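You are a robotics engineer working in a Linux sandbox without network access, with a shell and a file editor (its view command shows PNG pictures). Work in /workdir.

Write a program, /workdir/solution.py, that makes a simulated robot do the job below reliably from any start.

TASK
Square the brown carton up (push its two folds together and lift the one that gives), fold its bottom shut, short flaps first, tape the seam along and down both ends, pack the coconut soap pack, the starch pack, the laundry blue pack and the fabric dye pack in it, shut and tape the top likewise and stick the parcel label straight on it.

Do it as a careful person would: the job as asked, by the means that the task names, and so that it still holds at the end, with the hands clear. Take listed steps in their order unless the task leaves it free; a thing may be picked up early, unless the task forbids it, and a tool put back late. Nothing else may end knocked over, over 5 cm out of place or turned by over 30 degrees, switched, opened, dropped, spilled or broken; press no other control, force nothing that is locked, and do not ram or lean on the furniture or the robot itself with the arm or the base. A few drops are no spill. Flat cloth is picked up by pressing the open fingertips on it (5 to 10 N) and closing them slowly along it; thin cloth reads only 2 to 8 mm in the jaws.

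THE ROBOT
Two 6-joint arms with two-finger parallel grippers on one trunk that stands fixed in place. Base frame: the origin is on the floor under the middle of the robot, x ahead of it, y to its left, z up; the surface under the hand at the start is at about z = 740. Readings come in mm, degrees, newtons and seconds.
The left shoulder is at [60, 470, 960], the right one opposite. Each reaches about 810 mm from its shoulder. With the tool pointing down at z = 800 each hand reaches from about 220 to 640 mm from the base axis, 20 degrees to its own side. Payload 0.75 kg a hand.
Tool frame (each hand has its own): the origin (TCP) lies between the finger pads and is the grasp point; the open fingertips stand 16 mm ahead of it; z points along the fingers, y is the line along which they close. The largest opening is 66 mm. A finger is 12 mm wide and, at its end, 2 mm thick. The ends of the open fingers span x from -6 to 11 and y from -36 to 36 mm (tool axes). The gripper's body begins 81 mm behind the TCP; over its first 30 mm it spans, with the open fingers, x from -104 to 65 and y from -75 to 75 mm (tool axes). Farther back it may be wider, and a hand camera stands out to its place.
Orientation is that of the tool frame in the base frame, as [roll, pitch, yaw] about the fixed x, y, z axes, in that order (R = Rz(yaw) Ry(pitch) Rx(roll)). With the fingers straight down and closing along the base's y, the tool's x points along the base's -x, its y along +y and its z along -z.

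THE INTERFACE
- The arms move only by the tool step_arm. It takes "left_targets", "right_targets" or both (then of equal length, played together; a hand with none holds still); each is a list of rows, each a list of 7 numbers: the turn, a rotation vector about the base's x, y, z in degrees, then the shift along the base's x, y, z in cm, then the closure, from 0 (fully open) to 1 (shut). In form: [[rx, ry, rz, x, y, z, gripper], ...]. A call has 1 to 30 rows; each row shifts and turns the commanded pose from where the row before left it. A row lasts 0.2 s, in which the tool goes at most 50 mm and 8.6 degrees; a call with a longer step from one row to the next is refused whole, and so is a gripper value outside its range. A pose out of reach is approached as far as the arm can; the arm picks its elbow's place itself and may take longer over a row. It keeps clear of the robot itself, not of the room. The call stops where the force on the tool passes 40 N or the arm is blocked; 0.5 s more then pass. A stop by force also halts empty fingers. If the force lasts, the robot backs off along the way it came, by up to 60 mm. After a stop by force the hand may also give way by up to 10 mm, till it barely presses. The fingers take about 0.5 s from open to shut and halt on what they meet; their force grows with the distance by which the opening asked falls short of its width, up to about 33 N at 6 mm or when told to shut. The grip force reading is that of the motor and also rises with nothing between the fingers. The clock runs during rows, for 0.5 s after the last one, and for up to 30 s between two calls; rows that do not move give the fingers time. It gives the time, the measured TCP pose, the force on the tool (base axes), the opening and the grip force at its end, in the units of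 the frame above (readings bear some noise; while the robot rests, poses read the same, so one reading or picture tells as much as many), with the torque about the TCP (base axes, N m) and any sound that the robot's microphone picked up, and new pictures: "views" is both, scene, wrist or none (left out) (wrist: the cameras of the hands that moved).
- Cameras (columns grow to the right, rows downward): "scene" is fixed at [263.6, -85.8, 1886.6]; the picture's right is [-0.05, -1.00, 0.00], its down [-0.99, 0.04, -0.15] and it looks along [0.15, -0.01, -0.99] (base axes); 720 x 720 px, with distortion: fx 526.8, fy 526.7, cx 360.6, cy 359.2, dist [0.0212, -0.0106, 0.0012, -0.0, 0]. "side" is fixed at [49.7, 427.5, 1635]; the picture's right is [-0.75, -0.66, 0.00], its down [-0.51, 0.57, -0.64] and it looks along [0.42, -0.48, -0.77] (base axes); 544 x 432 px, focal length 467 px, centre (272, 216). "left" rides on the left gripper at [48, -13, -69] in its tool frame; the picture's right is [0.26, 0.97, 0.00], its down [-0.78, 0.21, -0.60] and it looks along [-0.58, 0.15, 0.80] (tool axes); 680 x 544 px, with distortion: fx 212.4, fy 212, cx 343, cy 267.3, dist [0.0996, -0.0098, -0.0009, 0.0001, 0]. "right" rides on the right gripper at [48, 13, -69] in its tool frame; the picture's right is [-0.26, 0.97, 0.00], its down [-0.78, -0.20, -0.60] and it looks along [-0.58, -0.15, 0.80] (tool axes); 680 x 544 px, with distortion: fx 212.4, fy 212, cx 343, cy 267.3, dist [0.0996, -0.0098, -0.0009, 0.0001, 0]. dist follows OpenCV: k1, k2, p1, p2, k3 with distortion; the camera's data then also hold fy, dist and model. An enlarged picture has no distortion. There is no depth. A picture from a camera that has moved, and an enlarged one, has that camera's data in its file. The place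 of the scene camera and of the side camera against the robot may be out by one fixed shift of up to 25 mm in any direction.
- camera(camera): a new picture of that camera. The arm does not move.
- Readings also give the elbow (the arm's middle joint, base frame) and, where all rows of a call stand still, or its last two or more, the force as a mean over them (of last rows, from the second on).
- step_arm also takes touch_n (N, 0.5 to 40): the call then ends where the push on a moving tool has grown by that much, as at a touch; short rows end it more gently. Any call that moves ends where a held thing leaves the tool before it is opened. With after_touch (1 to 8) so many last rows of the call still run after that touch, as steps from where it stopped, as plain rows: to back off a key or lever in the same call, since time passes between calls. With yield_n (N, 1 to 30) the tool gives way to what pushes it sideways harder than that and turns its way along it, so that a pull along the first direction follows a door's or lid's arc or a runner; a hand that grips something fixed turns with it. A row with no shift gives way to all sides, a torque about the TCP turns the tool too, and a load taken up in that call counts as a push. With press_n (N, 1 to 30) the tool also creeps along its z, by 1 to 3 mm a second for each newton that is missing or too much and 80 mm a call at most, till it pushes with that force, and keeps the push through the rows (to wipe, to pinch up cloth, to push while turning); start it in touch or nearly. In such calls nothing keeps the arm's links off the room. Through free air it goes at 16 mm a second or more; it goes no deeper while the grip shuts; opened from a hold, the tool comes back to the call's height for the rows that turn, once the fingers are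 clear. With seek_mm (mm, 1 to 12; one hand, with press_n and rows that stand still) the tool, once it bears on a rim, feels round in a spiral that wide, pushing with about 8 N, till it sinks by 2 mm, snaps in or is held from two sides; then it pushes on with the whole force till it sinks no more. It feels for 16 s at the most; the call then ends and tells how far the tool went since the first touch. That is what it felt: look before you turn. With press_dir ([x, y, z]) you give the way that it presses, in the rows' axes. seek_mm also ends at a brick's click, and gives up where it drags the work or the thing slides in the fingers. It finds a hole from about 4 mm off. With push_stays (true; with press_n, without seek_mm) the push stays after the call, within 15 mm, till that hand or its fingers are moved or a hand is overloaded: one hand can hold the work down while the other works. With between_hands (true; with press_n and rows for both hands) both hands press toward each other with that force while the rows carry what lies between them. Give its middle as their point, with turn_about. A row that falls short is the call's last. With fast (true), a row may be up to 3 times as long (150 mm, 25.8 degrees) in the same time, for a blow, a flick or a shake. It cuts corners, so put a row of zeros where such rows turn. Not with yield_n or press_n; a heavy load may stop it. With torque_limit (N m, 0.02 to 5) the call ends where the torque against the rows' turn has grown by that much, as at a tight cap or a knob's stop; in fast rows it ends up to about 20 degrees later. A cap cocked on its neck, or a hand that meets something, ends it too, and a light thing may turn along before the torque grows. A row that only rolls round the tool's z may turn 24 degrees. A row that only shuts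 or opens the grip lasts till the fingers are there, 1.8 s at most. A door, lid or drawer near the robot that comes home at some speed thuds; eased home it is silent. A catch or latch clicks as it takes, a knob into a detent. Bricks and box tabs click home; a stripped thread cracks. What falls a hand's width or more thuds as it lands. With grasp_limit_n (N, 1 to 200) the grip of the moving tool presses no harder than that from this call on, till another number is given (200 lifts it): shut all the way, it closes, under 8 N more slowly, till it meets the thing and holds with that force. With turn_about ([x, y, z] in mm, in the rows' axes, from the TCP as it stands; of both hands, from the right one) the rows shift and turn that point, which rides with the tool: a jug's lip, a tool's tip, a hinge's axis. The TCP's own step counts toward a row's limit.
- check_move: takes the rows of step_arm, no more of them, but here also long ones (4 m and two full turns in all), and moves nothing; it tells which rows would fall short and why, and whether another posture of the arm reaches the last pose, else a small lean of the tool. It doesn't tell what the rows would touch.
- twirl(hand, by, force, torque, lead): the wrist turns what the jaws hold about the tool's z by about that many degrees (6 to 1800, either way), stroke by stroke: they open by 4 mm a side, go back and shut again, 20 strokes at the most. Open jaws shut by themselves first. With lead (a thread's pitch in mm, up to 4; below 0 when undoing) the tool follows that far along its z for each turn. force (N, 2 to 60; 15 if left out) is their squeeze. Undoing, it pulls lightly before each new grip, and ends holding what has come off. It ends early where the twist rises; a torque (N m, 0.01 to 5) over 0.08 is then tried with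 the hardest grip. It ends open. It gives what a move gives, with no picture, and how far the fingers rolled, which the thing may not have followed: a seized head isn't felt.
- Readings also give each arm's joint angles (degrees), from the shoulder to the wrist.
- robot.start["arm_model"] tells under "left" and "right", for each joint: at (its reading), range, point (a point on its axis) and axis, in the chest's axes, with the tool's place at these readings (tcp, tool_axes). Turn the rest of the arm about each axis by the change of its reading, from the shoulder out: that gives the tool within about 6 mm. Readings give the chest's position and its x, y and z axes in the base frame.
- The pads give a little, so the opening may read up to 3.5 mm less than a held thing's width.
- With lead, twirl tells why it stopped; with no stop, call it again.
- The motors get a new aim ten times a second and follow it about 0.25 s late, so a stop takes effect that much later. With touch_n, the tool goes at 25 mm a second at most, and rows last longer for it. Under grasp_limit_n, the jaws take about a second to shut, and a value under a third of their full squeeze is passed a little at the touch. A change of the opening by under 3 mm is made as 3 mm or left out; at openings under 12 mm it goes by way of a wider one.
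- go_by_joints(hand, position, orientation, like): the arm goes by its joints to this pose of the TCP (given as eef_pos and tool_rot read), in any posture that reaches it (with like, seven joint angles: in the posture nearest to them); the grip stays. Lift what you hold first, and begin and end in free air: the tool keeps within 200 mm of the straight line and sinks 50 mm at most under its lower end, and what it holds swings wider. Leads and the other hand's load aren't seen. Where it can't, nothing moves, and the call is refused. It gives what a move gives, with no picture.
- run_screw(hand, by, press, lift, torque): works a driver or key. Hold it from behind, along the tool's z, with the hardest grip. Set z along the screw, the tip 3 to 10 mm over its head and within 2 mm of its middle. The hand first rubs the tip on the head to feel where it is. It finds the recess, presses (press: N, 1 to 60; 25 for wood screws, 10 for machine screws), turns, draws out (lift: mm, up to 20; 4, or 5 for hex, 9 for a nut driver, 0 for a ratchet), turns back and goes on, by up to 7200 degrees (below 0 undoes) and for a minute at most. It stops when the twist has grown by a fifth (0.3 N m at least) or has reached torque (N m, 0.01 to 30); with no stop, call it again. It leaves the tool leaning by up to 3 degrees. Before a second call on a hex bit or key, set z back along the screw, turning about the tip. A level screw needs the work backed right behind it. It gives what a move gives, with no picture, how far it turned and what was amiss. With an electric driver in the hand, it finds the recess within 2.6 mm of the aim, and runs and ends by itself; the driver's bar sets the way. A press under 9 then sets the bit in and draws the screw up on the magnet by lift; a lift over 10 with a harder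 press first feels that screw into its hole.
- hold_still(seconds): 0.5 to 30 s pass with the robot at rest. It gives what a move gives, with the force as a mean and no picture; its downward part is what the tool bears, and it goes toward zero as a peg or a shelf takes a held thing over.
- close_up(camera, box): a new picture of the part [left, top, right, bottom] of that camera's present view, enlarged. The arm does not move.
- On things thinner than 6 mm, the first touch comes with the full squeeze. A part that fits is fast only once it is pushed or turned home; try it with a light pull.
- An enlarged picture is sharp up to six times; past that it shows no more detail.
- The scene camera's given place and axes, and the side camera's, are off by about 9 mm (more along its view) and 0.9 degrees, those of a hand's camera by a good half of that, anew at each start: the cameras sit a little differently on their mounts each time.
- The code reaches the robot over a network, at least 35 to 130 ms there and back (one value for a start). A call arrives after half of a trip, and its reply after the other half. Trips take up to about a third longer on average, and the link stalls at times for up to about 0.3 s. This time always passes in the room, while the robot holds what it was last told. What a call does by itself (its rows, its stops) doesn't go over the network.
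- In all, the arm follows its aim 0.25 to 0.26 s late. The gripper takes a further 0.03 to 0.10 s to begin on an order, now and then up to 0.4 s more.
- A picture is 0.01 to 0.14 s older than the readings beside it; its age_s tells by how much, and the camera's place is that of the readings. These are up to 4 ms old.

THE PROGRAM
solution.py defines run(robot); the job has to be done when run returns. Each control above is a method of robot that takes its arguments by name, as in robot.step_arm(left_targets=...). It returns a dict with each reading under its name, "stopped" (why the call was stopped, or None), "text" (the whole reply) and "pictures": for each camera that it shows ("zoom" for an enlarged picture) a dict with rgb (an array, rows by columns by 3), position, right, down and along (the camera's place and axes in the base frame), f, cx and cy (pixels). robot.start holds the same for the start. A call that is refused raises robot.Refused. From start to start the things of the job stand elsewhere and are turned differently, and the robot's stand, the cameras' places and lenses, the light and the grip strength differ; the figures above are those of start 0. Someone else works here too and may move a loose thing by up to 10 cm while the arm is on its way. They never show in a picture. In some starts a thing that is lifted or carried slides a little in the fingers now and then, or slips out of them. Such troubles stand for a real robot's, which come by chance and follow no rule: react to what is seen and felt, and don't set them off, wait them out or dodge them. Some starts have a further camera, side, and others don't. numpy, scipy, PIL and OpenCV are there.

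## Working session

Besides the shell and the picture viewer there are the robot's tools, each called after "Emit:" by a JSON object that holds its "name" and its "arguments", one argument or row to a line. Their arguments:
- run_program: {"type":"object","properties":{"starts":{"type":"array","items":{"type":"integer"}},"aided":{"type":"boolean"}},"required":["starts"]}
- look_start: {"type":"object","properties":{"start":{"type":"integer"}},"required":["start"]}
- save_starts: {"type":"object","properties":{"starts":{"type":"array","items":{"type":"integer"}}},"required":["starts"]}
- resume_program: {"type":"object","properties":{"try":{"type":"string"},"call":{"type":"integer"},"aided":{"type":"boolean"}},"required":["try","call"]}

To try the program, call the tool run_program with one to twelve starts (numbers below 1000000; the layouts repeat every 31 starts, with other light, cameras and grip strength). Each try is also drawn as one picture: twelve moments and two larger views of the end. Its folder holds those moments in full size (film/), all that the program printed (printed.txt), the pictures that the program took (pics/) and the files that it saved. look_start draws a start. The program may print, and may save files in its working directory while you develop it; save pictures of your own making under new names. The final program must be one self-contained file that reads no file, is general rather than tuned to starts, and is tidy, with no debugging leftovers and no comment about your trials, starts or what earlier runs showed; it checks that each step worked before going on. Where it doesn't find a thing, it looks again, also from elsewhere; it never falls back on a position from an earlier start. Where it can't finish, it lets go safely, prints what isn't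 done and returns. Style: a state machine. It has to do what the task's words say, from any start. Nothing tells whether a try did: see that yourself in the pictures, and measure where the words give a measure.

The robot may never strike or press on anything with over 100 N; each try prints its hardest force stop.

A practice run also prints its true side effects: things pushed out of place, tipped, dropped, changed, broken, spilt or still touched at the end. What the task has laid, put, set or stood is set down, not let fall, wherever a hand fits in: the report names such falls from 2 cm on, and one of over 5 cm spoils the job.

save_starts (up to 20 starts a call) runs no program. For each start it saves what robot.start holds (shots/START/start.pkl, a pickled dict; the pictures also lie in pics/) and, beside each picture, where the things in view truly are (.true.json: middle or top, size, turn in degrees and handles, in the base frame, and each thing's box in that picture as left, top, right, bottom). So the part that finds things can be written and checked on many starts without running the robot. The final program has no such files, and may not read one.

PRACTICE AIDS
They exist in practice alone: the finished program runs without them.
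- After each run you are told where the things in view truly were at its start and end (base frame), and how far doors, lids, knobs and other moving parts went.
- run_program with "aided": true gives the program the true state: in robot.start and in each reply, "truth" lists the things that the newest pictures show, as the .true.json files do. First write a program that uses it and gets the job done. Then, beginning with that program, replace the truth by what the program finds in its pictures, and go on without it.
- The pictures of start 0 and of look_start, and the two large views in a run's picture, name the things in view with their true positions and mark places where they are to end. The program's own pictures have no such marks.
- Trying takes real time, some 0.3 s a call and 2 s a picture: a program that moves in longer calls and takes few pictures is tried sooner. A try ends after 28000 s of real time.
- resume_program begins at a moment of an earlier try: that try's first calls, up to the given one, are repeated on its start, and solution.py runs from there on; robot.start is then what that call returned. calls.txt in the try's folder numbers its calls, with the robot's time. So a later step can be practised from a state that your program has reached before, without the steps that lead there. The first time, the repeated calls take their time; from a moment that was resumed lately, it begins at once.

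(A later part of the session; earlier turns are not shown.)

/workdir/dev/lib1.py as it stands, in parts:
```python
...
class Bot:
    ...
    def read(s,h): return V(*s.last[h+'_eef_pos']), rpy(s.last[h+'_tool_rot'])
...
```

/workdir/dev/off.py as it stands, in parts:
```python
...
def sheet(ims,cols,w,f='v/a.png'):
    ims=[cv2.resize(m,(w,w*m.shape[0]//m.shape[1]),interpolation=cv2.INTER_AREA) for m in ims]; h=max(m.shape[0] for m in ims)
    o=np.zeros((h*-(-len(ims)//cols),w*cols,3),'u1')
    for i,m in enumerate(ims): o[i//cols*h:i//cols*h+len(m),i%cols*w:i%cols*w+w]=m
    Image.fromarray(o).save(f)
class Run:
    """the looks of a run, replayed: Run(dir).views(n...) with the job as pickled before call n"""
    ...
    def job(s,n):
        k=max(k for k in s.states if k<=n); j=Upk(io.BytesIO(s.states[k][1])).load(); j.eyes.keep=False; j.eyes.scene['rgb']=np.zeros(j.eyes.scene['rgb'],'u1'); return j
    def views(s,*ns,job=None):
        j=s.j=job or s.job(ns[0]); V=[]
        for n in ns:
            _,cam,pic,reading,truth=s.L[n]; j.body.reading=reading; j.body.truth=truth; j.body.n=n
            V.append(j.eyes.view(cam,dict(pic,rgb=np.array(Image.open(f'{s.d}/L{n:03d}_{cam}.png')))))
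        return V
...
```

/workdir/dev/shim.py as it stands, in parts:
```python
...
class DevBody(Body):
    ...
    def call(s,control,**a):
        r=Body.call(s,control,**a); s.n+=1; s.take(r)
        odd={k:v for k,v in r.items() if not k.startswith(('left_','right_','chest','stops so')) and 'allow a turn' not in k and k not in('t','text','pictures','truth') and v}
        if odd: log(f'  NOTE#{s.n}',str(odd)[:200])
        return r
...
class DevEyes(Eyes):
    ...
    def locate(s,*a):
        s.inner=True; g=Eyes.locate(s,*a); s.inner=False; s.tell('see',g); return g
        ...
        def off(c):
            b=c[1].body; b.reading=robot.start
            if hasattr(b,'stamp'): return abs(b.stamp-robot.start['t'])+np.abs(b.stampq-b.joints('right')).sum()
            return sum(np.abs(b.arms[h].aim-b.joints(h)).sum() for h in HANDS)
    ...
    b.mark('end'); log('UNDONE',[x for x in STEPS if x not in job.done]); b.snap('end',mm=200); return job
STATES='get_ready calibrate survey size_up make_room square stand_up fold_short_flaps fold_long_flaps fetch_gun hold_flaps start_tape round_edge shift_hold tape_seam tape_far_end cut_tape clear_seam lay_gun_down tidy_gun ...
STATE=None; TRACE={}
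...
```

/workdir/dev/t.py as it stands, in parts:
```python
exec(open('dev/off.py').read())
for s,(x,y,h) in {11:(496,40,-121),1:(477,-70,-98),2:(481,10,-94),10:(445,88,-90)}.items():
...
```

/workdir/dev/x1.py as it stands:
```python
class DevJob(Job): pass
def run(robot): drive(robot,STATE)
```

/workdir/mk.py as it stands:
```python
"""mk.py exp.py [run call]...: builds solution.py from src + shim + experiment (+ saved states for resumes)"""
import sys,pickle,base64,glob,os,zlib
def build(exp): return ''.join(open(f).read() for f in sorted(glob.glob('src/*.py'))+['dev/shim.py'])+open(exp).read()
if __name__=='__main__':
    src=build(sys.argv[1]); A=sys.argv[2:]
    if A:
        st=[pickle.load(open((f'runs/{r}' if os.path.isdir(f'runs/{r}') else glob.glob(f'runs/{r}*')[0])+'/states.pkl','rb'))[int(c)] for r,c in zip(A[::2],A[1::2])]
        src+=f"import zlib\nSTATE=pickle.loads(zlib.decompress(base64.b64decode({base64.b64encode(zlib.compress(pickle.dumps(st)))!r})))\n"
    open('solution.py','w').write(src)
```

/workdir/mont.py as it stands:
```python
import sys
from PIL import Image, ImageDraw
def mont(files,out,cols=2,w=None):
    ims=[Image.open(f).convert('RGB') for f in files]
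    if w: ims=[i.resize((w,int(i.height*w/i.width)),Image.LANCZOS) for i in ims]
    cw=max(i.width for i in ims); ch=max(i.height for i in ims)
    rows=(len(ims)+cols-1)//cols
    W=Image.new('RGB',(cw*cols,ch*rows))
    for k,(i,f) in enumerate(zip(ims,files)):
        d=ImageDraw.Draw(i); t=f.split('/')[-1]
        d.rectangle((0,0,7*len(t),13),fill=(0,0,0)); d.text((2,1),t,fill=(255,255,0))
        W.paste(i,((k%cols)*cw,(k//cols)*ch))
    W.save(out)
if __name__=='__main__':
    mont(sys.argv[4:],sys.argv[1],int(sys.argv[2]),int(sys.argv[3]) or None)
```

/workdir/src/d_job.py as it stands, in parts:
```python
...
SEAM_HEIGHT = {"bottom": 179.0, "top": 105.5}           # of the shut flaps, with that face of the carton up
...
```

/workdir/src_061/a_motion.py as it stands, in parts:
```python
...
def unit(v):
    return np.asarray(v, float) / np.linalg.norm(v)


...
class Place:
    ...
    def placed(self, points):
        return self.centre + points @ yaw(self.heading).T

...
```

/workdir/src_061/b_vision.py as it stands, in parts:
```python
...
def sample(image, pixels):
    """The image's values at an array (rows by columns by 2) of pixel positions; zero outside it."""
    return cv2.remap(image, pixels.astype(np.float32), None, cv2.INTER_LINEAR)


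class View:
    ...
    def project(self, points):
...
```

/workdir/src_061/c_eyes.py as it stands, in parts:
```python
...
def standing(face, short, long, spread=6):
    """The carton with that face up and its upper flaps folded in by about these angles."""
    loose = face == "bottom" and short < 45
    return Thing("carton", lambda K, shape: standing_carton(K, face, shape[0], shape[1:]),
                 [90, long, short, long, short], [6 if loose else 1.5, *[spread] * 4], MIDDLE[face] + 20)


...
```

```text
truly, at the end (base frame, mm): brown carton middle [269.0, -15.0, 866.0], turned -34.0 degrees; coconut soap pack middle [595.0, 307.0, 762.0], turned -170.0 degrees; brown carton inside top [312.0, 48.0, 911.0], turned -34.0 degrees; starch pack middle [580.0, 393.0, 761.0], turned -170.0 degrees; laundry blue pack middle [469.0, 285.0, 759.0], turned -170.0 degrees; fabric dye pack middle [454.0, 371.0, 758.0], turned -170.0 degrees; parcel label middle [378.0, -420.0, 815.0], turned -84.0 degrees; label feeder middle [404.0, -417.0, 777.0], turned -84.0 degrees; brown carton back bottom flap middle [340.0, 76.0, 917.0], turned to 90.4 degrees (shut 90.0, open 0.0); blue tape gun middle [445.0, -244.0, 769.0], turned 3.0 degrees; brown carton back wall middle [361.0, 108.0, 866.0], turned to 92.6 degrees (shut 90.0, open 0.0); brown carton left bottom flap middle [253.0, 87.0, 905.0], turned to 102.7 degrees (shut 90.0, open 0.0); brown carton left wall middle [223.0, 109.0, 866.0], turned to 87.4 degrees (shut 90.0, open 0.0); brown carton front bottom flap middle [291.0, 16.0, 917.0], turned to 90.6 degrees (shut 90.0, open 0.0); brown carton right bottom flap middle [377.0, 6.0, 910.0], turned to 95.1 degrees (shut 90.0, open 0.0); brown carton right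 wall middle [408.0, -17.0, 866.0], turned to 87.4 degrees (shut 90.0, open 0.0)
truly, parts that move: brown carton left top flap turns from 90 (shut) to 0 (open) degrees: 0 at the start, 0 to 0 on the way, -0 at the end; brown carton back bottom flap turns from 90 (shut) to 0 (open) degrees: 0 at the start, -7.5 to 90.9 on the way, 90.4 at the end; brown carton left wall turns from 90 (shut) to 0 (open) degrees: 2 at the start, 2 to 135 on the way, 87.4 at the end; brown carton front bottom flap turns from 90 (shut) to 0 (open) degrees: 0 at the start, -1.5 to 90.9 on the way, 90.6 at the end; brown carton left bottom flap turns from 90 (shut) to 0 (open) degrees: 0 at the start, 0 to 168.8 on the way, 102.7 at the end; brown carton front top flap turns from 90 (shut) to 0 (open) degrees: 0 at the start, 0 to 4.2 on the way, 4.2 at the end; brown carton back wall turns from 90 (shut) to 0 (open) degrees: 178 at the start, 45 to 178 on the way, 92.6 at the end; brown carton back top flap turns from 90 (shut) to 0 (open) degrees: 0 at the start, -1.5 to 1.5 on the way, 1.5 at the end
tape_far_end: the tape did not stick to the far end.
tape_far_end: the tape did not stick to the far end.
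tape_far_end: the tape did not stick to the far end.
tape_far_end: the tape did not stick to the far end.

start 9: the program ran to its end; ended at 290 s after 150 calls; force stops 0; side effects: none; picture: runs/061_start9/film.png
truly, at the start (base frame, mm): brown carton middle [430.0, 148.0, 742.0], turned -87.0 degrees; coconut soap pack middle [533.0, 516.0, 762.0], turned -90.0 degrees; brown carton inside top [385.0, 146.0, 818.0], turned -87.0 degrees; starch pack middle [445.0, 515.0, 761.0], turned -90.0 degrees; laundry blue pack middle [534.0, 388.0, 759.0], turned -90.0 degrees; fabric dye pack middle [446.0, 387.0, 758.0], turned -90.0 degrees; parcel label middle [411.0, -402.0, 815.0], turned -83.0 degrees; brown carton back bottom flap middle [350.0, -6.0, 751.0], turned to 0.0 degrees (shut 90.0, open 0.0); brown carton front bottom flap middle [341.0, 143.0, 742.0], turned to 0.0 degrees (shut 90.0, open 0.0); brown carton back wall middle [438.0, -1.0, 751.0], turned to 178.0 degrees (shut 90.0, open 0.0); brown carton left bottom flap middle [343.0, 179.0, 748.0], turned to 0.0 degrees (shut 90.0, open 0.0); brown carton left wall middle [428.0, 183.0, 748.0], turned to 2.0 degrees (shut 90.0, open 0.0); goods tray middle [489.0, 451.0, 745.0], turned -180.0 degrees; brown carton back top flap middle [527.0, 4.0, 751.0], turned to 0.0 degrees (shut 90.0, open 0.0); brown carton front top flap middle [519.0, 153.0, 742.0], turned to 0.0 degrees (shut 90.0, open 0.0); blue tape gun middle [426.0, -200.0, 769.0], turned -4.0 degrees
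truly, at the end (base frame, mm): brown carton middle [398.0, -35.0, 866.0], turned -12.0 degrees; coconut soap pack middle [533.0, 516.0, 762.0], turned -90.0 degrees; brown carton inside top [414.0, 40.0, 911.0], turned -12.0 degrees; starch pack middle [445.0, 515.0, 761.0], turned -90.0 degrees; laundry blue pack middle [534.0, 388.0, 759.0], turned -90.0 degrees; fabric dye pack middle [446.0, 387.0, 758.0], turned -90.0 degrees; parcel label middle [411.0, -402.0, 815.0], turned -83.0 degrees; brown carton back bottom flap middle [436.0, 115.0, 955.0], turned to -1.3 degrees (shut 90.0, open 0.0); label feeder middle [437.0, -399.0, 777.0], turned -83.0 degrees; blue tape gun middle [427.0, -231.0, 769.0], turned -4.0 degrees; brown carton front bottom flap middle [398.0, -36.0, 955.0], turned to -1.3 degrees (shut 90.0, open 0.0); brown carton back wall middle [436.0, 114.0, 866.0], turned to 92.6 degrees (shut 90.0, open 0.0); brown carton left bottom flap middle [344.0, 53.0, 905.0], turned to 103.2 degrees (shut 90.0, open 0.0); brown carton left wall middle [308.0, 63.0, 866.0], turned to 87.4 degrees (shut 90.0, open 0.0); brown carton right bottom flap middle [490.0, 25.0, 905.0], turned to 102.9 degrees (shut 90.0, open 0.0); goods tray middle [489.0, 451.0, 745.0], turned -180.0 degrees
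truly, parts that move: brown carton back bottom flap turns from 90 (shut) to 0 (open) degrees: 0 at the start, -6.1 to 0.1 on the way, -1.3 at the end; brown carton front bottom flap turns from 90 (shut) to 0 (open) degrees: 0 at the start, -1.5 to 0.6 on the way, -1.3 at the end; brown carton back wall turns from 90 (shut) to 0 (open) degrees: 178 at the start, 45 to 178 on the way, 92.6 at the end; brown carton left bottom flap turns from 90 (shut) to 0 (open) degrees: 0 at the start, 0 to 169.2 on the way, 103.2 at the end; brown carton left wall turns from 90 (shut) to 0 (open) degrees: 2 at the start, 2 to 135 on the way, 87.4 at the end; brown carton back top flap turns from 90 (shut) to 0 (open) degrees: 0 at the start, -0.3 to 0.7 on the way, -0.1 at the end; brown carton front top flap turns from 90 (shut) to 0 (open) degrees: 0 at the start, 0 to 0.1 on the way, 0.1 at the end; brown carton left top flap turns from 90 (shut) to 0 (open) degrees: 0 at the start, 0 to 0 on the way, -0 at the end
fold_long_flaps: the right arm can't reach [ 378.  -63. 1026.].
fold_short_flaps: the right arm can't reach [ 532.   49. 1010.].
fold_short_flaps: the right arm can't reach [ 533.   49. 1010.].
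fold_short_flaps: the right arm can't reach [ 533.   49. 1010.].
fold_short_flaps: the right arm can't reach [ 533.   49. 1010.].

start 11: the program ran to its end; ended at 950 s after 470 calls; force stops 0; side effects: none; picture: runs/061_start11/film.png
truly, at the start (base frame, mm): brown carton middle [497.0, 38.0, 742.0], turned -121.0 degrees; coconut soap pack middle [542.0, 350.0, 762.0], turned 38.0 degrees; brown carton inside top [459.0, 61.0, 818.0], turned -121.0 degrees; starch pack middle [596.0, 281.0, 761.0], turned 38.0 degrees; laundry blue pack middle [642.0, 429.0, 759.0], turned 38.0 degrees; fabric dye pack middle [696.0, 360.0, 758.0], turned 38.0 degrees; parcel label middle [420.0, -494.0, 815.0], turned -68.0 degrees; brown carton back bottom flap middle [343.0, -44.0, 751.0], turned to 0.0 degrees (shut 90.0, open 0.0); brown carton back wall middle [419.0, -90.0, 751.0], turned to 178.0 degrees (shut 90.0, open 0.0); brown carton back top flap middle [495.0, -136.0, 751.0], turned to 0.0 degrees (shut 90.0, open 0.0); brown carton left bottom flap middle [442.0, 112.0, 748.0], turned to 0.0 degrees (shut 90.0, open 0.0); brown carton front bottom flap middle [421.0, 84.0, 742.0], turned to 0.0 degrees (shut 90.0, open 0.0); goods tray middle [619.0, 355.0, 745.0], turned -52.0 degrees; brown carton left wall middle [515.0, 68.0, 748.0], turned to 2.0 degrees (shut 90.0, open 0.0); brown carton front top flap middle [573.0, -8.0, 742.0], turned to 0.0 degrees (shut 90.0, open 0.0); brown carton left top flap middle [588.0, 24.0, 748.0], turned to 0.0 degrees (shut 90.0, open 0.0)
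truly, at the end (base frame, mm): brown carton middle [339.0, -86.0, 792.0], turned 152.0 degrees; coconut soap pack middle [402.0, -80.0, 765.0], turned -26.0 degrees; brown carton inside top [375.0, -19.0, 748.0], turned 152.0 degrees; starch pack middle [437.0, -16.0, 764.0], turned -29.0 degrees; laundry blue pack middle [317.0, -26.0, 762.0], turned 148.0 degrees; fabric dye pack middle [353.0, 28.0, 761.0], turned 149.0 degrees; parcel label middle [386.0, 8.0, 845.0], turned -120.0 degrees; label feeder middle [444.0, -485.0, 777.0], turned -68.0 degrees; blue tape gun middle [516.0, -296.0, 769.0], turned 6.0 degrees; brown carton front top flap middle [357.0, -53.0, 843.0], turned to 90.3 degrees (shut 90.0, open 0.0); brown carton back top flap middle [394.0, 15.0, 843.0], turned to 90.3 degrees (shut 90.0, open 0.0); brown carton right top flap middle [310.0, 16.0, 839.0], turned to 90.0 degrees (shut 90.0, open 0.0); brown carton left top flap middle [441.0, -54.0, 839.0], turned to 90.0 degrees (shut 90.0, open 0.0); brown carton back wall middle [412.0, 48.0, 792.0], turned to 89.6 degrees (shut 90.0, open 0.0); brown carton left wall middle [474.0, -72.0, 792.0], turned to 90.4 degrees (shut 90.0, open 0.0); brown carton right wall middle [277.0, 34.0, 792.0], turned to 90.4 degrees (shut 90.0, open 0.0)
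truly, parts that move: brown carton back bottom flap turns from 90 (shut) to 0 (open) degrees: 0 at the start, -7.4 to 90.9 on the way, 90 at the end; brown carton back wall turns from 90 (shut) to 0 (open) degrees: 178 at the start, 45 to 178 on the way, 89.6 at the end; brown carton back top flap turns from 90 (shut) to 0 (open) degrees: 0 at the start, -71.6 to 90.8 on the way, 90.3 at the end; brown carton left bottom flap turns from 90 (shut) to 0 (open) degrees: 0 at the start, 0 to 164 on the way, 89.7 at the end; brown carton front bottom flap turns from 90 (shut) to 0 (open) degrees: 0 at the start, -2.3 to 91.2 on the way, 90 at the end; brown carton left wall turns from 90 (shut) to 0 (open) degrees: 2 at the start, 2 to 135 on the way, 90.4 at the end; brown carton front top flap turns from 90 (shut) to 0 (open) degrees: 0 at the start, -66.1 to 90.8 on the way, 90.3 at the end; brown carton left top flap turns from 90 (shut) to 0 (open) degrees: 0 at the start, 0 to 136.8 on the way, 90 at the end

start 17: the program ran to its end; ended at 654 s after 313 calls; force stops 0; side effects: none; picture: runs/061_start17/film.png
truly, at the start (base frame, mm): brown carton middle [414.0, -10.0, 742.0], turned -83.0 degrees; coconut soap pack middle [464.0, 207.0, 762.0], turned 127.0 degrees; brown carton inside top [370.0, -16.0, 818.0], turned -83.0 degrees; starch pack middle [534.0, 260.0, 761.0], turned 127.0 degrees; laundry blue pack middle [387.0, 309.0, 759.0], turned 127.0 degrees; fabric dye pack middle [457.0, 362.0, 758.0], turned 127.0 degrees; parcel label middle [448.0, -511.0, 815.0], turned -88.0 degrees; goods tray middle [461.0, 284.0, 745.0], turned 37.0 degrees; brown carton left wall middle [410.0, 24.0, 748.0], turned to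 2.0 degrees (shut 90.0, open 0.0); brown carton left bottom flap middle [326.0, 15.0, 748.0], turned to 0.0 degrees (shut 90.0, open 0.0); brown carton left top flap middle [494.0, 34.0, 748.0], turned to 0.0 degrees (shut 90.0, open 0.0); brown carton front bottom flap middle [326.0, -21.0, 742.0], turned to 0.0 degrees (shut 90.0, open 0.0); brown carton front top flap middle [502.0, 0.0, 742.0], turned to 0.0 degrees (shut 90.0, open 0.0); brown carton back bottom flap middle [343.0, -170.0, 751.0], turned to 0.0 degrees (shut 90.0, open 0.0); brown carton back wall middle [431.0, -159.0, 751.0], turned to 178.0 degrees (shut 90.0, open 0.0); brown carton back top flap middle [520.0, -149.0, 751.0], turned to 0.0 degrees (shut 90.0, open 0.0)
truly, at the end (base frame, mm): brown carton middle [288.0, -66.0, 866.0], turned -32.0 degrees; coconut soap pack middle [464.0, 207.0, 762.0], turned 127.0 degrees; brown carton inside top [328.0, -1.0, 911.0], turned -32.0 degrees; starch pack middle [534.0, 260.0, 761.0], turned 127.0 degrees; laundry blue pack middle [387.0, 309.0, 759.0], turned 127.0 degrees; fabric dye pack middle [457.0, 362.0, 758.0], turned 127.0 degrees; parcel label middle [448.0, -511.0, 815.0], turned -88.0 degrees; brown carton back bottom flap middle [353.0, 38.0, 940.0], turned to 54.1 degrees (shut 90.0, open 0.0); blue tape gun middle [436.0, -352.0, 769.0], turned -7.0 degrees; label feeder middle [474.0, -510.0, 777.0], turned -88.0 degrees; brown carton back wall middle [369.0, 64.0, 866.0], turned to 90.6 degrees (shut 90.0, open 0.0); brown carton left bottom flap middle [265.0, 38.0, 906.0], turned to 100.2 degrees (shut 90.0, open 0.0); brown carton left wall middle [233.0, 58.0, 866.0], turned to 89.4 degrees (shut 90.0, open 0.0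); brown carton front bottom flap middle [304.0, -40.0, 940.0], turned to 54.1 degrees (shut 90.0, open 0.0); brown carton right bottom flap middle [392.0, -39.0, 910.0], turned to 94.9 degrees (shut 90.0, open 0.0); goods tray middle [461.0, 284.0, 745.0], turned 37.0 degrees
truly, parts that move: brown carton left wall turns from 90 (shut) to 0 (open) degrees: 2 at the start, 2 to 135 on the way, 89.4 at the end; brown carton left bottom flap turns from 90 (shut) to 0 (open) degrees: 0 at the start, 0 to 164.4 on the way, 100.2 at the end; brown carton left top flap turns from 90 (shut) to 0 (open) degrees: 0 at the start, 0 to 0 on the way, -0 at the end; brown carton front bottom flap turns from 90 (shut) to 0 (open) degrees: 0 at the start, -1.5 to 91.6 on the way, 54.1 at the end; brown carton front top flap turns from 90 (shut) to 0 (open) degrees: 0 at the start, 0 to 2.3 on the way, 0.6 at the end; brown carton back bottom flap turns from 90 (shut) to 0 (open) degrees: 0 at the start, -5.7 to 91.6 on the way, 54.1 at the end; brown carton back wall turns from 90 (shut) to 0 (open) degrees: 178 at the start, 45 to 178 on the way, 90.6 at the end; brown carton back top flap turns from 90 (shut) to 0 (open) degrees: 0 at the start, -2.3 to 1.6 on the way, -0.2 at the end
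start_tape: the tape did not take hold.
start_tape: the tape did not take hold.
start_tape: the tape did not take hold.
start_tape: the tape did not take hold.
```

```bash
cd /workdir
sed -n '/== fold_long/,/== recover/p' runs/061_start0/log.txt | cut -c1-170; echo; sed -n '/== hold_flaps/,/== recover/p' runs/061_start8/log.txt | cut -c1-170
```

```text
== fold_long_flaps @118 t248
 conf#122 carton [380 -34] -40 [88 -2 76 -1 80] s0.80 d0.2 err [-2.9 0.2] -1.5 | bW93 lB106 lW87 rB107 rW87
#123 l p[461 32 970] e[1 -1 -3] F[1 -1 5] g0 r p[303 -105 973] e[-1 -1 -1] F[2 1 4] g0
#124 l p[397 -16 921] e[2 3 2] F[-2 5 29] g0 r p[366 -53 920] e[-3 -2 1] F[-4 -7 20] g0
#126 l p[413 -16 1009] e[0 -2 1] F[-6 8 -4] g0 r p[351 -56 1009] e[1 0 2] F[-1 -1 -6] g0
 see#130 carton [382 -36] -32 [92 54 86 52 87] s0.97 d0.2 err [-1.5 0.4] -0.2 | bB52 bW89 fB52 lB100 lW91 rB101 rW91
== fetch_gun @130 t272
 see#133 tape gu [377 -419] -3 s0.93 d0.2 err [-2. 0.8] -0.8
 conf#135 tape gu [378 -422] -3 s1.00 d0.2 err [-1.1 -1.9] -0.3
#136 r p[435 -426 747] e[-2 0 0] F[3 2 5] g49
#139 grip r 0.52 -> 32.2 F0.2 1.2s
#140 grip r 1.00 -> 22.6 F10.2 1.7s
#141 r p[481 -430 854] e[1 0 2] F[-14 0 -4] g22
#142 grip r 1.00 -> 21.8 F32.9 1.0s
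#143 r p[517 -430 954] e[1 -1 2] F[-16 0 -7] g22
 inhand#144 [-33.1 -0.5 -42.2] 38.4 side 1.1 true [-38.4 1.9 -40. ] 37.5 side 0.1
== hold_flaps @144 t297
 conf#147 carton [382 -35] -32 [91 48 84 53 87] s0.87 d0.3 err [-2. 0.9] -0.6 | bB52 bW89 fB52 lB100 lW91 rB101 rW91
#148 l p[387 -38 965] e[0 1 -1] F[0 -2 5] g56
#152 l p[387 -37 922] e[1 1 -1] F[-2 -3 28] g33
== start_tape @152 t309
 inhand#154 [-32.7 -1.3 -43.1] 38.6 side 1.6 true [-33.9 1. -42.9] 37.4 side 0.4
#155 r p[502 -111 872] e[-2 1 5] F[13 6 -1] g22
#158 r p[485 -98 861] e[-4 4 -6] F[22 4 -3] g22
 NOTE#159 {'heard': 'rip'}
#159 r p[484 -96 901] e[-5 6 -8] F[5 -3 -12] g22
== round_edge @159 t322
 NOTE#160 {'heard': 'rip'}
#160 r p[493 -104 939] e[1 0 -7] F[3 0 -10] g22
 NOTE#161 {'heard': 'rip'}
#161 r p[460 -101 901] e[25 -32 -30] F[22 6 -1] g24
== shift_hold @161 t327
#162 l p[388 -39 945] e[2 0 4] F[0 -2 -7] g33
#163 l p[371 39 948] e[1 -1 4] F[-9 7 0] g0
 conf#164 carton [345 -10] -31 [90 90 90 90 90] s0.50 d2.2 err [21.8 0.6] -1.6 | bB91 bW91 fB91 lB100 lW89 rB101 rW89
#165 l p[372 41 921] e[2 2 -1] F[1 -1 24] g0
== tape_seam @165 t335
 NOTE#166 {'stopped': 'stopped in row 18 (right hand): the arm was blocked; the commanded pose is now the measured one', 'heard': 'rip, rip', 'stopped in row 18 (right ha
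#166
TROUBLE tape_seam stopped in row 18 (right hand): the arm was blocked; the commanded pose is now the measured one
 T bB91 bW93 fB90 lB100 lW87 rB101 rW87 ('c', [274, -65, 866], -31.0, 90) ('gun', [410, -51, 1050], -30.0, 89)
== recover:tape_seam @167 t339

== hold_flaps @156 t320
 conf#159 carton [377 5] -30 [92 52 89 50 102] s0.72 d0.3 err [2. -1.1] 0.2 | bB52 bW89 fB52 lB103 lW91 rB95 rW91
#160 l p[381 6 964] e[0 3 -2] F[1 -2 5] g56
#164 l p[379 1 922] e[-2 -2 -1] F[-4 0 28] g32
== start_tape @164 t332
 inhand#166 [-31.8 -0.7 -47. ] 43.7 side 0.9 true [-33.9 0.9 -42.4] 42.0 side 0.0
#167 r p[502 -72 860] e[0 -6 -7] F[24 12 0] g22
#169 r p[481 -49 867] e[-4 8 0] F[26 10 0] g22
 NOTE#170 {'heard': 'rip, rip'}
#170 r p[478 -49 910] e[-8 8 1] F[-14 -13 -14] g22
== round_edge @170 t344
#171 r p[489 -60 944] e[0 -1 -2] F[1 -1 -12] g22
 NOTE#172 {'heard': 'rip'}
#172 r p[456 -54 902] e[26 -28 -29] F[22 12 0] g23
== shift_hold @172 t350
 NOTE#173 {'heard': 'rip'}
#173 l p[379 1 943] e[-2 -2 2] F[-1 0 -6] g33
#174 l p[363 80 944] e[2 0 0] F[-10 6 0] g0
 conf#175 carton [375 3] -30 [90 90 90 90 90] s0.38 d25.9 err [55.6 -1. ] 0.3 | bB91 bW89 fB90 fT4 lB103 lW91 rB95 rW91
#176 l p[363 81 920] e[1 0 -2] F[-1 3 25] g0
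== tape_seam @176 t358
 NOTE#177 {'heard': 'rip, snap'}
#177 r p[291 46 909] e[-2 -6 -22] F[-4 -16 -9] g20
 conf#178 carton [371 -3] -34 [90 90 90 90 90] s0.21 d25.0 err [65.4 -0.8] 0.9 | bB90 bW93 fB91 lB103 lW87 rB95 rW87
#179 r p[285 50 908] e[-2 -6 -23] F[-6 -17 -12] g20
== tape_far_end @179 t364
#180 r p[260 78 924] e[8 2 25] F[1 -12 2] g20
#181 r p[295 59 922] e[28 -8 24] F[-3 24 2] g20
#182 r p[301 57 913] e[34 -10 40] F[-2 6 10] g20
#183 r p[296 51 943] e[3 -2 -1] F[7 22 3] g19
TROUBLE tape_far_end the tape did not stick to the far end
 T bB90 bW93 fB91 lB103 lW87 rB95 rW87 ('c', [271, -28, 866], -34.0, 90) ('gun', [314, 23, 1079], -70.0, 81)
== recover:tape_far_end @184 t375
```

```bash
cd /workdir && for s in 1 2 3 4 5 6 7 11; do echo "S$s"; awk '/== start_tape/{p=1} /== clear_seam/{p=0} p' runs/061_start$s/log.txt | grep -v "^==" | sed -E "s/ NOTE#[0-9]+ \{'heard': '([a-z, ]*)'\}/<\1>/; s/^#[0-9]+ //; s/p\[[-0-9 ]*\] //; s/ g[0-9]+$//; s/ conf#[0-9]+ carton \[[-0-9 ]*\] -[0-9]+ \[[0-9 ]*\]/ C/; s/\|.*//; s/ inhand#[0-9]+ /\nIH/; s/ F\[[-0-9 ]*\]//; s/side [-0-9.]+//g" | grep -v '^l ' | tr '\n' ' ' | sed 's/IH/\n IH/g; s/r e\[/[/g'; echo; done | cut -c1-560
```

```text
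S1
 
 IH[-21.5 0.2 -32.8] 53.2  true [-21. 3.2 -34.2] 52.8  [-2 -1 -4] <rip> [-4 4 2] <rip> [-4 6 6] [1 -1 1] <rip, rip> [4 -3 -1]  C s1.00 d0.7 err [-1.5 0.4] 0.6  <rip, rip, rip> [6 -3 -3]  C s0.99 d0.4 err [-1.9 0.8] -0.4  <rip> [8 -1 -3] [0 4 8] <rip> [9 0 3] <rip> [9 0 3] [10 -2 2] <snap> [9 -1 2]  
 IH[-33.7 0.5 -42.2] 38.3  true [-34.3 2.4 -43.5] 37.9  [2 -1 0] <rip> [-3 3 -3] <rip, rip> [-5 5 -6] [-3 2 -6] <rip, rip> [4 -3 -2]  C s1.00 d0.6 err [-1.1 -0.4] 0.4  <rip, rip, rip> [6 -1 -3]  C s0.99 d0.3 err [-1.5 -0.3] 0.3  [6 -1 -3] [-4 4 3] <rip> [5 0 -4] [6 1 1] <rip> [6 -2 -4] <snap> [5 -2 -3] 
S2
 
 IH[-32.6 -1.1 -43.9] 38.3  true [-34.1 0. -43.9] 37.2  [1 0 1] [-4 4 -2] <rip, rip> [-6 6 -6] [-1 -1 -4] <rip, rip> [6 -4 -1]  C s0.96 d0.4 err [-1. 2.5] -1.0  <rip, rip, rip> [7 -2 -3]  C s1.00 d0.9 err [-1.4 1.1] 0.4  <rip> [8 -3 -2] [-1 2 1] <rip> [4 2 -3] <rip> [5 -1 2] [5 -2 -3] <snap> [5 -1 -2]  
 IH[-32.1 -1. -42.2] 38.4  true [-33.5 1.8 -41.3] 37.4  [-2 5 6] <rip> [-4 5 -7] <rip> [-7 3 -11] [-1 -2 -9] <rip> [25 -20 -10]  C s0.99 d0.3 err [-0.2 1.3] -0.2  <snap> [11 -7 -8]  C s1.00 d0.7 err [-0.8 1.1] 0.1  [14 -7 -9] [1 1 -2] <rip> [7 -2 -5] [10 -2 -2] <snap> [9 -5 -6] 
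S3
 
 IH[-32.1 0.4 -41.4] 38.5  true [-35.5 4.9 -38.9] 37.6  [3 2 9] [-2 3 -8] <rip> [-4 6 -9] [0 2 -6] <rip, rip> [10 -4 -1]  C s0.99 d0.3 err [0.2 1.1] 0.1  <rip, rip, rip> [13 0 -1]  C s1.00 d0.3 err [-0.3 1.8] -0.0  <rip> [13 -1 -1] [-1 2 -3] <rip> [6 -2 -7] <rip> [8 -2 -2] [8 -4 -7] <snap> [7 -3 -7]  
 IH[-32.6 0.3 -40.9] 38.9  true [-36.3 4.6 -38.8] 38.4  [-2 1 5] <rip> [-2 4 -5] <rip, rip> [-3 4 -9] [-2 1 -7] <rip, rip> [7 -4 -2]  C s0.97 d0.3 err [-0.4 -0.2] 0.0  <rip, rip, rip> [9 0 -1]  C s1.00 d0.4 err [-0.2 0.3] 0.4  <rip> [9 0 -1] [-2 2 -1] <rip> [4 -2 -7] <rip> [6 -2 -1] <snap, rip> [6 -3 -7] 
S4
 
 IH[-34.3 0.2 -44.3] 39.2  true [-35.8 2.5 -43.6] 39.4  [4 -1 3] [-3 3 -2] <rip, rip> [-4 4 -2] [-2 0 -2] <rip, rip> [5 -5 0]  C s1.00 d0.3 err [-0.3 0.2] -0.1  <rip, rip, rip> [7 -3 0]  C s0.99 d0.3 err [0.1 -1.2] -0.5  <rip> [9 -3 0] [-3 1 2] <rip> [2 0 -3] <rip> [4 0 3] [4 -2 -4] <snap> [3 -2 -4]  
 IH[-34.8 0.2 -44.6] 39.5  true [-36.3 3.4 -43.1] 39.8  [1 -2 7] <rip> [-2 4 -7] <rip> [-3 4 -8] <rip> [-1 3 -6] <rip, rip> [6 -1 -2]  C s0.99 d0.4 err [-0.2 0. ] 0.2  <rip, rip, rip, rip> [4 2 0]  C s1.00 d0.3 err [-0.5 -0.4] 0.1  [7 1 -1] [-6 0 -5] <rip> [0 -3 -10] <rip> [2 -2 -5] <snap, rip, snap, rip> [1 -4 -10] 
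S5
 
 IH[-34.3 -0.8 -41.8] 40.5  true [-41.9 12.3 -36.2] 39.2  [-1 2 8] [-5 3 -7] <rip> [-7 5 -9] [-3 1 -7] <rip, rip> [11 -7 -2]  C s0.99 d0.3 err [1.1 0.8] 1.0  <rip, rip, rip> [12 -4 -2]  C s1.00 d0.4 err [1.1 1. ] 0.4  <rip> [13 -4 -2] [-2 1 -3] <rip> [5 -1 -6] <rip> [6 0 -1] [6 -3 -8] <snap> [5 -3 -7]  
 IH[-32.5 -0.9 -41.4] 39.9  true [-41.7 12.6 -35.7] 38.7  [2 1 3] <rip> [-3 4 -3] <rip, rip> [-6 5 -6] [-1 0 -4] <rip, rip> [11 -7 -2]  C s0.99 d0.3 err [0.7 -0.6] 0.0  <rip, rip, rip> [14 -2 -1]  C s1.00 d0.4 err [0.9 -0.4] 0.3  <rip> [15 -2 -2] [0 3 0] <rip> [6 1 -4] <rip> [7 1 0] [7 -1 -5] <snap> [7 -1 -5] 
S6
 
 IH[-33. -0.2 -40.7] 39.0  true [-34.8 4.9 -39.5] 38.7  [3 -1 4] [-3 6 -4] <rip, rip> [-6 8 -5] [0 1 -3] <rip, rip> [7 -4 -1]  C s1.00 d0.3 err [-1.4 0.8] -0.6  <rip, rip, rip> [11 0 -1]  C s0.96 d0.4 err [-0.6 0.6] -0.6  <rip> [12 -1 -1] [1 4 1] <rip> [6 2 -3] <rip> [6 2 0] [7 0 -4] <snap> [6 1 -4]  
 IH[-32.5 -0.2 -39.8] 38.7  true [-35.3 5. -38.3] 37.8  [5 -2 1] <rip> [-2 6 -1] <rip> [-2 8 -1] [2 0 -2] <rip, rip> [7 -2 -2]  C s1.00 d0.3 err [-1.3 0.8] -0.3  <rip, rip, rip> [8 1 -1]  C s1.00 d0.5 err [-1.4 0.7] -0.3  <rip> [9 0 -1] [1 6 5] <rip> [6 3 -1] <rip> [7 3 2] [8 0 -2] <snap> [8 0 -1] 
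S7
 
 IH[-30.3 -0.1 -43.2] 41.5  true [-31.4 4.7 -45.9] 40.9  [0 -5 -4] <rip> [-5 6 2] [-6 9 -1] [-1 1 3] <snap, rip, rip> [5 -5 -1]  C s0.99 d0.3 err [-0.6 -1.2] 0.3  <rip, rip, rip> [8 -3 -1]  C s0.99 d0.4 err [-0.2 -0.1] 0.1  <rip> [9 -2 0] [0 2 5] <rip> [10 -2 3] [11 -2 7] [12 -3 4] <snap> [11 -4 5]  
 IH[-30.6 -0. -42.8] 41.2  true [-31.8 4.8 -45.3] 40.8  [4 -3 3] <rip> [-6 7 -3] [-10 8 -5] [-2 -1 -5] [5 -3 1]  C s0.97 d0.3 err [-0.6 -1.1] 0.4  <snap, rip> [5 0 0]  C s1.00 d0.3 err [-0.6 -0.9] 0.5  [5 -1 0] [-4 -2 -4] [6 -7 -6] [7 -7 -2] [0 -2 -5] TROUBLE tape_far_end the tape did not stick to the far end  T bB90 bT90 bW90 fB90 fT90 lB90 lT91 rT91 rW90 ('c', [337, -91, 792], 152.0, 90) ('gun', [310, 13, 1010], -11.0, 92)  C s1.00 d0.4 err [-0.6 -0.8] 0.5  [1 5 -1]  C s1.00 d0.4 err [-0.5 -0.9] 0.5  [-13 0 -19] [-3 0 -3] [8 -6 -5] [9 -6 -3] [-2 -2 -4]
S11
 
 IH[-30.9 0.2 -40.4] 38.6  true [-34.5 0.3 -39.4] 37.7  [-2 3 4] [-2 6 -5] <rip, rip> [-6 6 -6] [2 0 -5] <rip, rip> [8 -4 2]  C s1.00 d0.4 err [0.3 -0.5] 0.5  <rip, rip, rip> [10 -1 3]  C s1.00 d0.2 err [-0.3 -0.1] 0.3  <rip> [11 -1 2] [0 1 0] <rip> [6 1 -3] <rip> [7 0 1] [8 -1 -3] <snap> [7 -2 -3]  
 IH[-31.2 0.3 -42.5] 39.3  true [-35. 0.2 -41.3] 38.4  [-3 -2 3] <rip> [1 6 0] <rip> [-1 4 -3] [2 1 1] <rip, rip> [5 -2 -3]  C s1.00 d0.4 err [0.5 -0.4] 0.5  <rip, rip, rip> [5 1 -2]  C s1.00 d0.3 err [0.5 0.1] 0.3  [7 2 -1] [-4 5 4] [8 2 0] <rip> [8 2 2] [8 2 1] <snap> [8 3 2] 
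```

```bash
cd /workdir && sed -n '/== hold_flaps/,/== recover/p' runs/061_start17/log.txt | cut -c1-150 | head -40; sed -n '/== stand_up/,/== recover/p' runs/061_start9/log.txt | cut -c1-170 | head -24
```

```text
== hold_flaps @155 t332
 conf#158 carton [378 -37] -34 [92 52 90 51 87] s0.93 d0.2 err [-1.3 1.3] -0.1 | bB52 bW88 fB52 lB100 lW92 rB95 rW92
#159 l p[383 -39 966] e[1 1 0] F[0 -4 7] g56
#160 l p[382 -42 927] e[0 -2 4] F[-1 -5 30] g33
== start_tape @160 t342
 inhand#162 [-22. -0.5 -45.1] 48.5 side 0.6 true [-25.2 -2.9 -41. ] 47.5 side 0.0
#163 r p[497 -116 865] e[0 1 -2] F[22 10 0] g22
#164 r p[476 -100 866] e[-6 7 -1] F[23 8 -1] g22
#165 r p[474 -96 912] e[-8 11 3] F[-14 -11 -13] g22
#166 r p[504 -121 912] e[1 0 3] F[-20 -9 -13] g22
TROUBLE start_tape the tape did not take hold
 T bB91 bW88 fB90 lB100 lW92 rB95 rW92 ('c', [339, -104, 866], -34.0, 90) ('gun', [566, -159, 1045], 148.0, 90)
== recover:start_tape @167 t354
== hold_flaps @199 t425
 conf#202 carton [364 -29] -34 [92 54 89 51 88] s0.94 d0.2 err [-1.2 0.5] 0.2 | bB53 bW89 fB53 lB100 lW91 rB95 rW91
#203 l p[370 -31 967] e[2 1 1] F[0 -4 6] g56
#207 l p[365 -35 926] e[-2 -4 3] F[1 -8 28] g33
== start_tape @207 t438
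 inhand#209 [-23.4 -0.4 -46.6] 48.6 side 0.5 true [-27.1 -1.6 -42.9] 47.7 side 0.1
#210 r p[484 -109 865] e[0 -2 -2] F[19 9 0] g22
#213 r p[462 -89 867] e[-6 8 0] F[23 7 -1] g22
#214 r p[460 -87 909] e[-8 11 0] F[-5 -6 -12] g23
#215 r p[490 -112 914] e[1 -1 5] F[-19 -8 -12] g22
TROUBLE start_tape the tape did not take hold
 T bB91 bW89 fB91 lB101 lW91 rB98 rW91 ('c', [325, -94, 866], -34.0, 90) ('gun', [553, -150, 1046], 149.0, 90)
== recover:start_tape @216 t451
== hold_flaps @245 t513
 conf#248 carton [354 -21] -33 [91 53 89 52 82] s0.94 d0.2 err [-1.1 1.6] 0.2 | bB54 bW89 fB54 lB100 lW91 rB95 rW91
#249 l p[355 -24 968] e[-3 0 2] F[0 -3 5] g56
#251 l p[357 -24 927] e[0 0 4] F[-6 2 30] g32
== start_tape @251 t524
 inhand#253 [-33. -0.4 -43.6] 40.1 side 0.4 true [-36.6 -1.6 -38.8] 38.2 side -0.2
#254 r p[476 -101 868] e[2 -1 1] F[2 0 1] g22
#258 r p[452 -84 867] e[-6 6 0] F[21 7 -2] g23
#259 r p[449 -80 906] e[-9 9 -3] F[5 -1 -13] g23
#260 r p[479 -104 913] e[0 -1 4] F[-15 -8 -10] g22
TROUBLE start_tape the tape did not take hold
 T bB91 bW90 fB91 lB107 lW90 rB105 rW90 ('c', [314, -88, 866], -33.0, 90) ('gun', [541, -139, 1043], 128.0, 92)
== recover:start_tape @261 t538
== hold_flaps @290 t600
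== stand_up @102 t202
 NOTE#103 {'head pan, tilt': [1.5, 40.3]}
 conf#105 carton [430 21] -86 [88] s0.98 d0.3 err [-3.1 -1.6] -0.3 | bW92 lW88 rW88
 NOTE#106 {'head pan, tilt': [1.5, 40.3]}
#106 l p[343 8 893] e[0 -1 0] F[-3 10 4] g50
 NOTE#107 {'head pan, tilt': [1.5, 40.3]}
#107 grip l 1.00 -> 3.9 F22.1 1.2s
 NOTE#108 {'head pan, tilt': [1.5, 40.3]}
#108 l p[429 84 983] e[1 0 -1] F[-9 10 -5] g3
 NOTE#109 {'head pan, tilt': [1.5, 40.3]}
#109 l p[430 84 955] e[2 0 -1] F[2 -3 8] g3
 NOTE#110 {'head pan, tilt': [1.5, 40.3]}
#110 grip l 0.60 -> 26.6 F0.1 1.6s
 NOTE#111 {'head pan, tilt': [1.5, 40.3]}
#111 l p[404 97 1031] e[-1 -2 0] F[0 0 -5] g27
 NOTE#112 {'head pan, tilt': [1.5, 40.3]}
 see#115 carton [380 27] -34 [85 2 2 2 0] s0.87 d0.2 err [-1.4 1.2] -0.8 | bW95 lW85 rW85
== fold_short_flaps @115 t227
 NOTE#116 {'head pan, tilt': [1.5, 40.3]}
 conf#119 carton [379 26] -34 [84 -1 2 3 -2] s0.89 d0.2 err [-1.9 0.1] -0.3 | bW95 lW85 rW85
 NOTE#120 {'head pan, tilt': [1.5, 40.3]}
#120 l p[321 118 984] e[0 0 -1] F[0 0 4] g60 r p[483 5 982] e[-2 0 -2] F[21 17 4] g59
 NOTE#121 {'head pan, tilt': [1.5, 40.3]}
 NOTE#122 {'head pan, tilt': [1.5, 40.3]}
```

```bash
cd /workdir && grep -ho "head pan.*" runs/061_*/log.txt | cut -c1-32 | sort | uniq -c; sed -i "s/if not k.startswith(('left_','right_','chest','stops so'))/if not k.startswith(('left_','right_','chest','stops so','head pan'))/" dev/shim.py; cat > dev/seam.py <<'E'
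"""seam.py run face starts...: rectified views of the taped seam (top, near end, far end) from the check_seam looks"""
exec(open('dev/off.py').read())
run,face=sys.argv[1:3]; ims=[]
for s in sys.argv[3:]:
    r=Run(f'{run}_start{s}'); ks=[k for k,v in sorted(r.states.items()) if v[0]=='check_seam' and r.job(k).face==face]
    if not ks: continue
    ns=[n for n in sorted(r.L) if n>ks[-1]][:3]; V=r.views(*ns); j=r.j
    K=j.eyes.locate(V,[standing(face,90,90,3)],j.carton,(130,130),range(-48,49,6)).place; top=SEAM_HEIGHT[face]
    a,b=np.meshgrid(np.arange(-85,85,1.),np.arange(-113.5-80,113.5+80,1.)); out=np.clip(np.abs(b)-113.5,0,None)
    P=K.placed(np.stack([np.clip(-b,-113.5,113.5),-a,top-out],-1)); im=np.zeros(P.shape,'f4')
    for m,nrm in ((out==0,Z),((out>0)&(b<0),K.u),((out>0)&(b>0),-K.u)):
        c=P[m].mean(0); v=max(V,key=lambda v:unit(v.position-c)@nrm*v.focal[0]/np.linalg.norm(v.position-c)*(sample(v.free,v.project(P))[m].mean()+.05))
        im[m]=(sample(v.rgb,v.project(P))*150/v.grey)[m]
    im=np.clip(im,0,255).astype('u1'); cv2.putText(im,s,(3,14),0,.5,(255,255,255),1); ims.append(im)
sheet(ims,len(ims),170)
E
python3 dev/seam.py 061 top 1 2 3 4 5 6 7 11; cp v/a.png v/b.png; python3 dev/seam.py 061 bottom 1 2 3 4 5 6 7 11 17; python3 -c "
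from PIL import Image
a,b=Image.open('v/a.png'),Image.open('v/b.png'); o=Image.new('RGB',(max(a.width,b.width),a.height+b.height)); o.paste(a,(0,0)); o.paste(b,(0,a.height)); o.save('v/a.png')"
```

```text
     76 head pan, tilt': [1.5, 40.3]}
```

View /workdir/v/a.png

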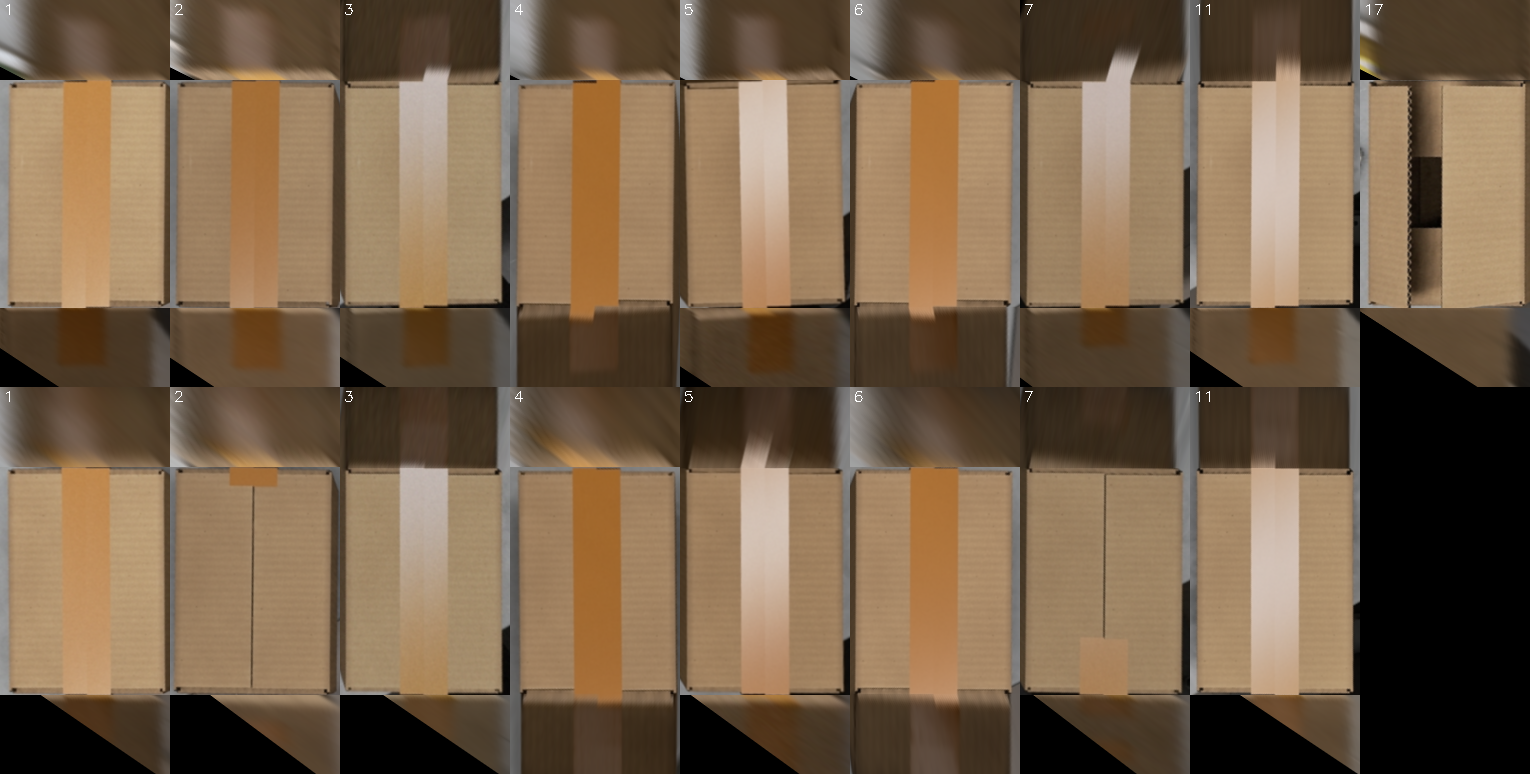

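```bash
cd /workdir
ls runs/061_start17/*trouble* ; python3 mont.py v/a.png 3 520 runs/061_start17/L162_right.png runs/061_start17/p167_trouble.png runs/061_start17/L253_right.png runs/061_start17/p261_trouble.png runs/061_start5/L15[0-9]_right.png runs/061_start17/L14[3-5]_right.png; ls runs/061_start5/L15[0-9]_right.png runs/061_start17/L14[3-5]_right.png
```

```text
runs/061_start17/p167_trouble.png
runs/061_start17/p216_trouble.png
runs/061_start17/p261_trouble.png
runs/061_start17/p302_trouble.png
runs/061_start17/L143_right.png
runs/061_start5/L156_right.png
```

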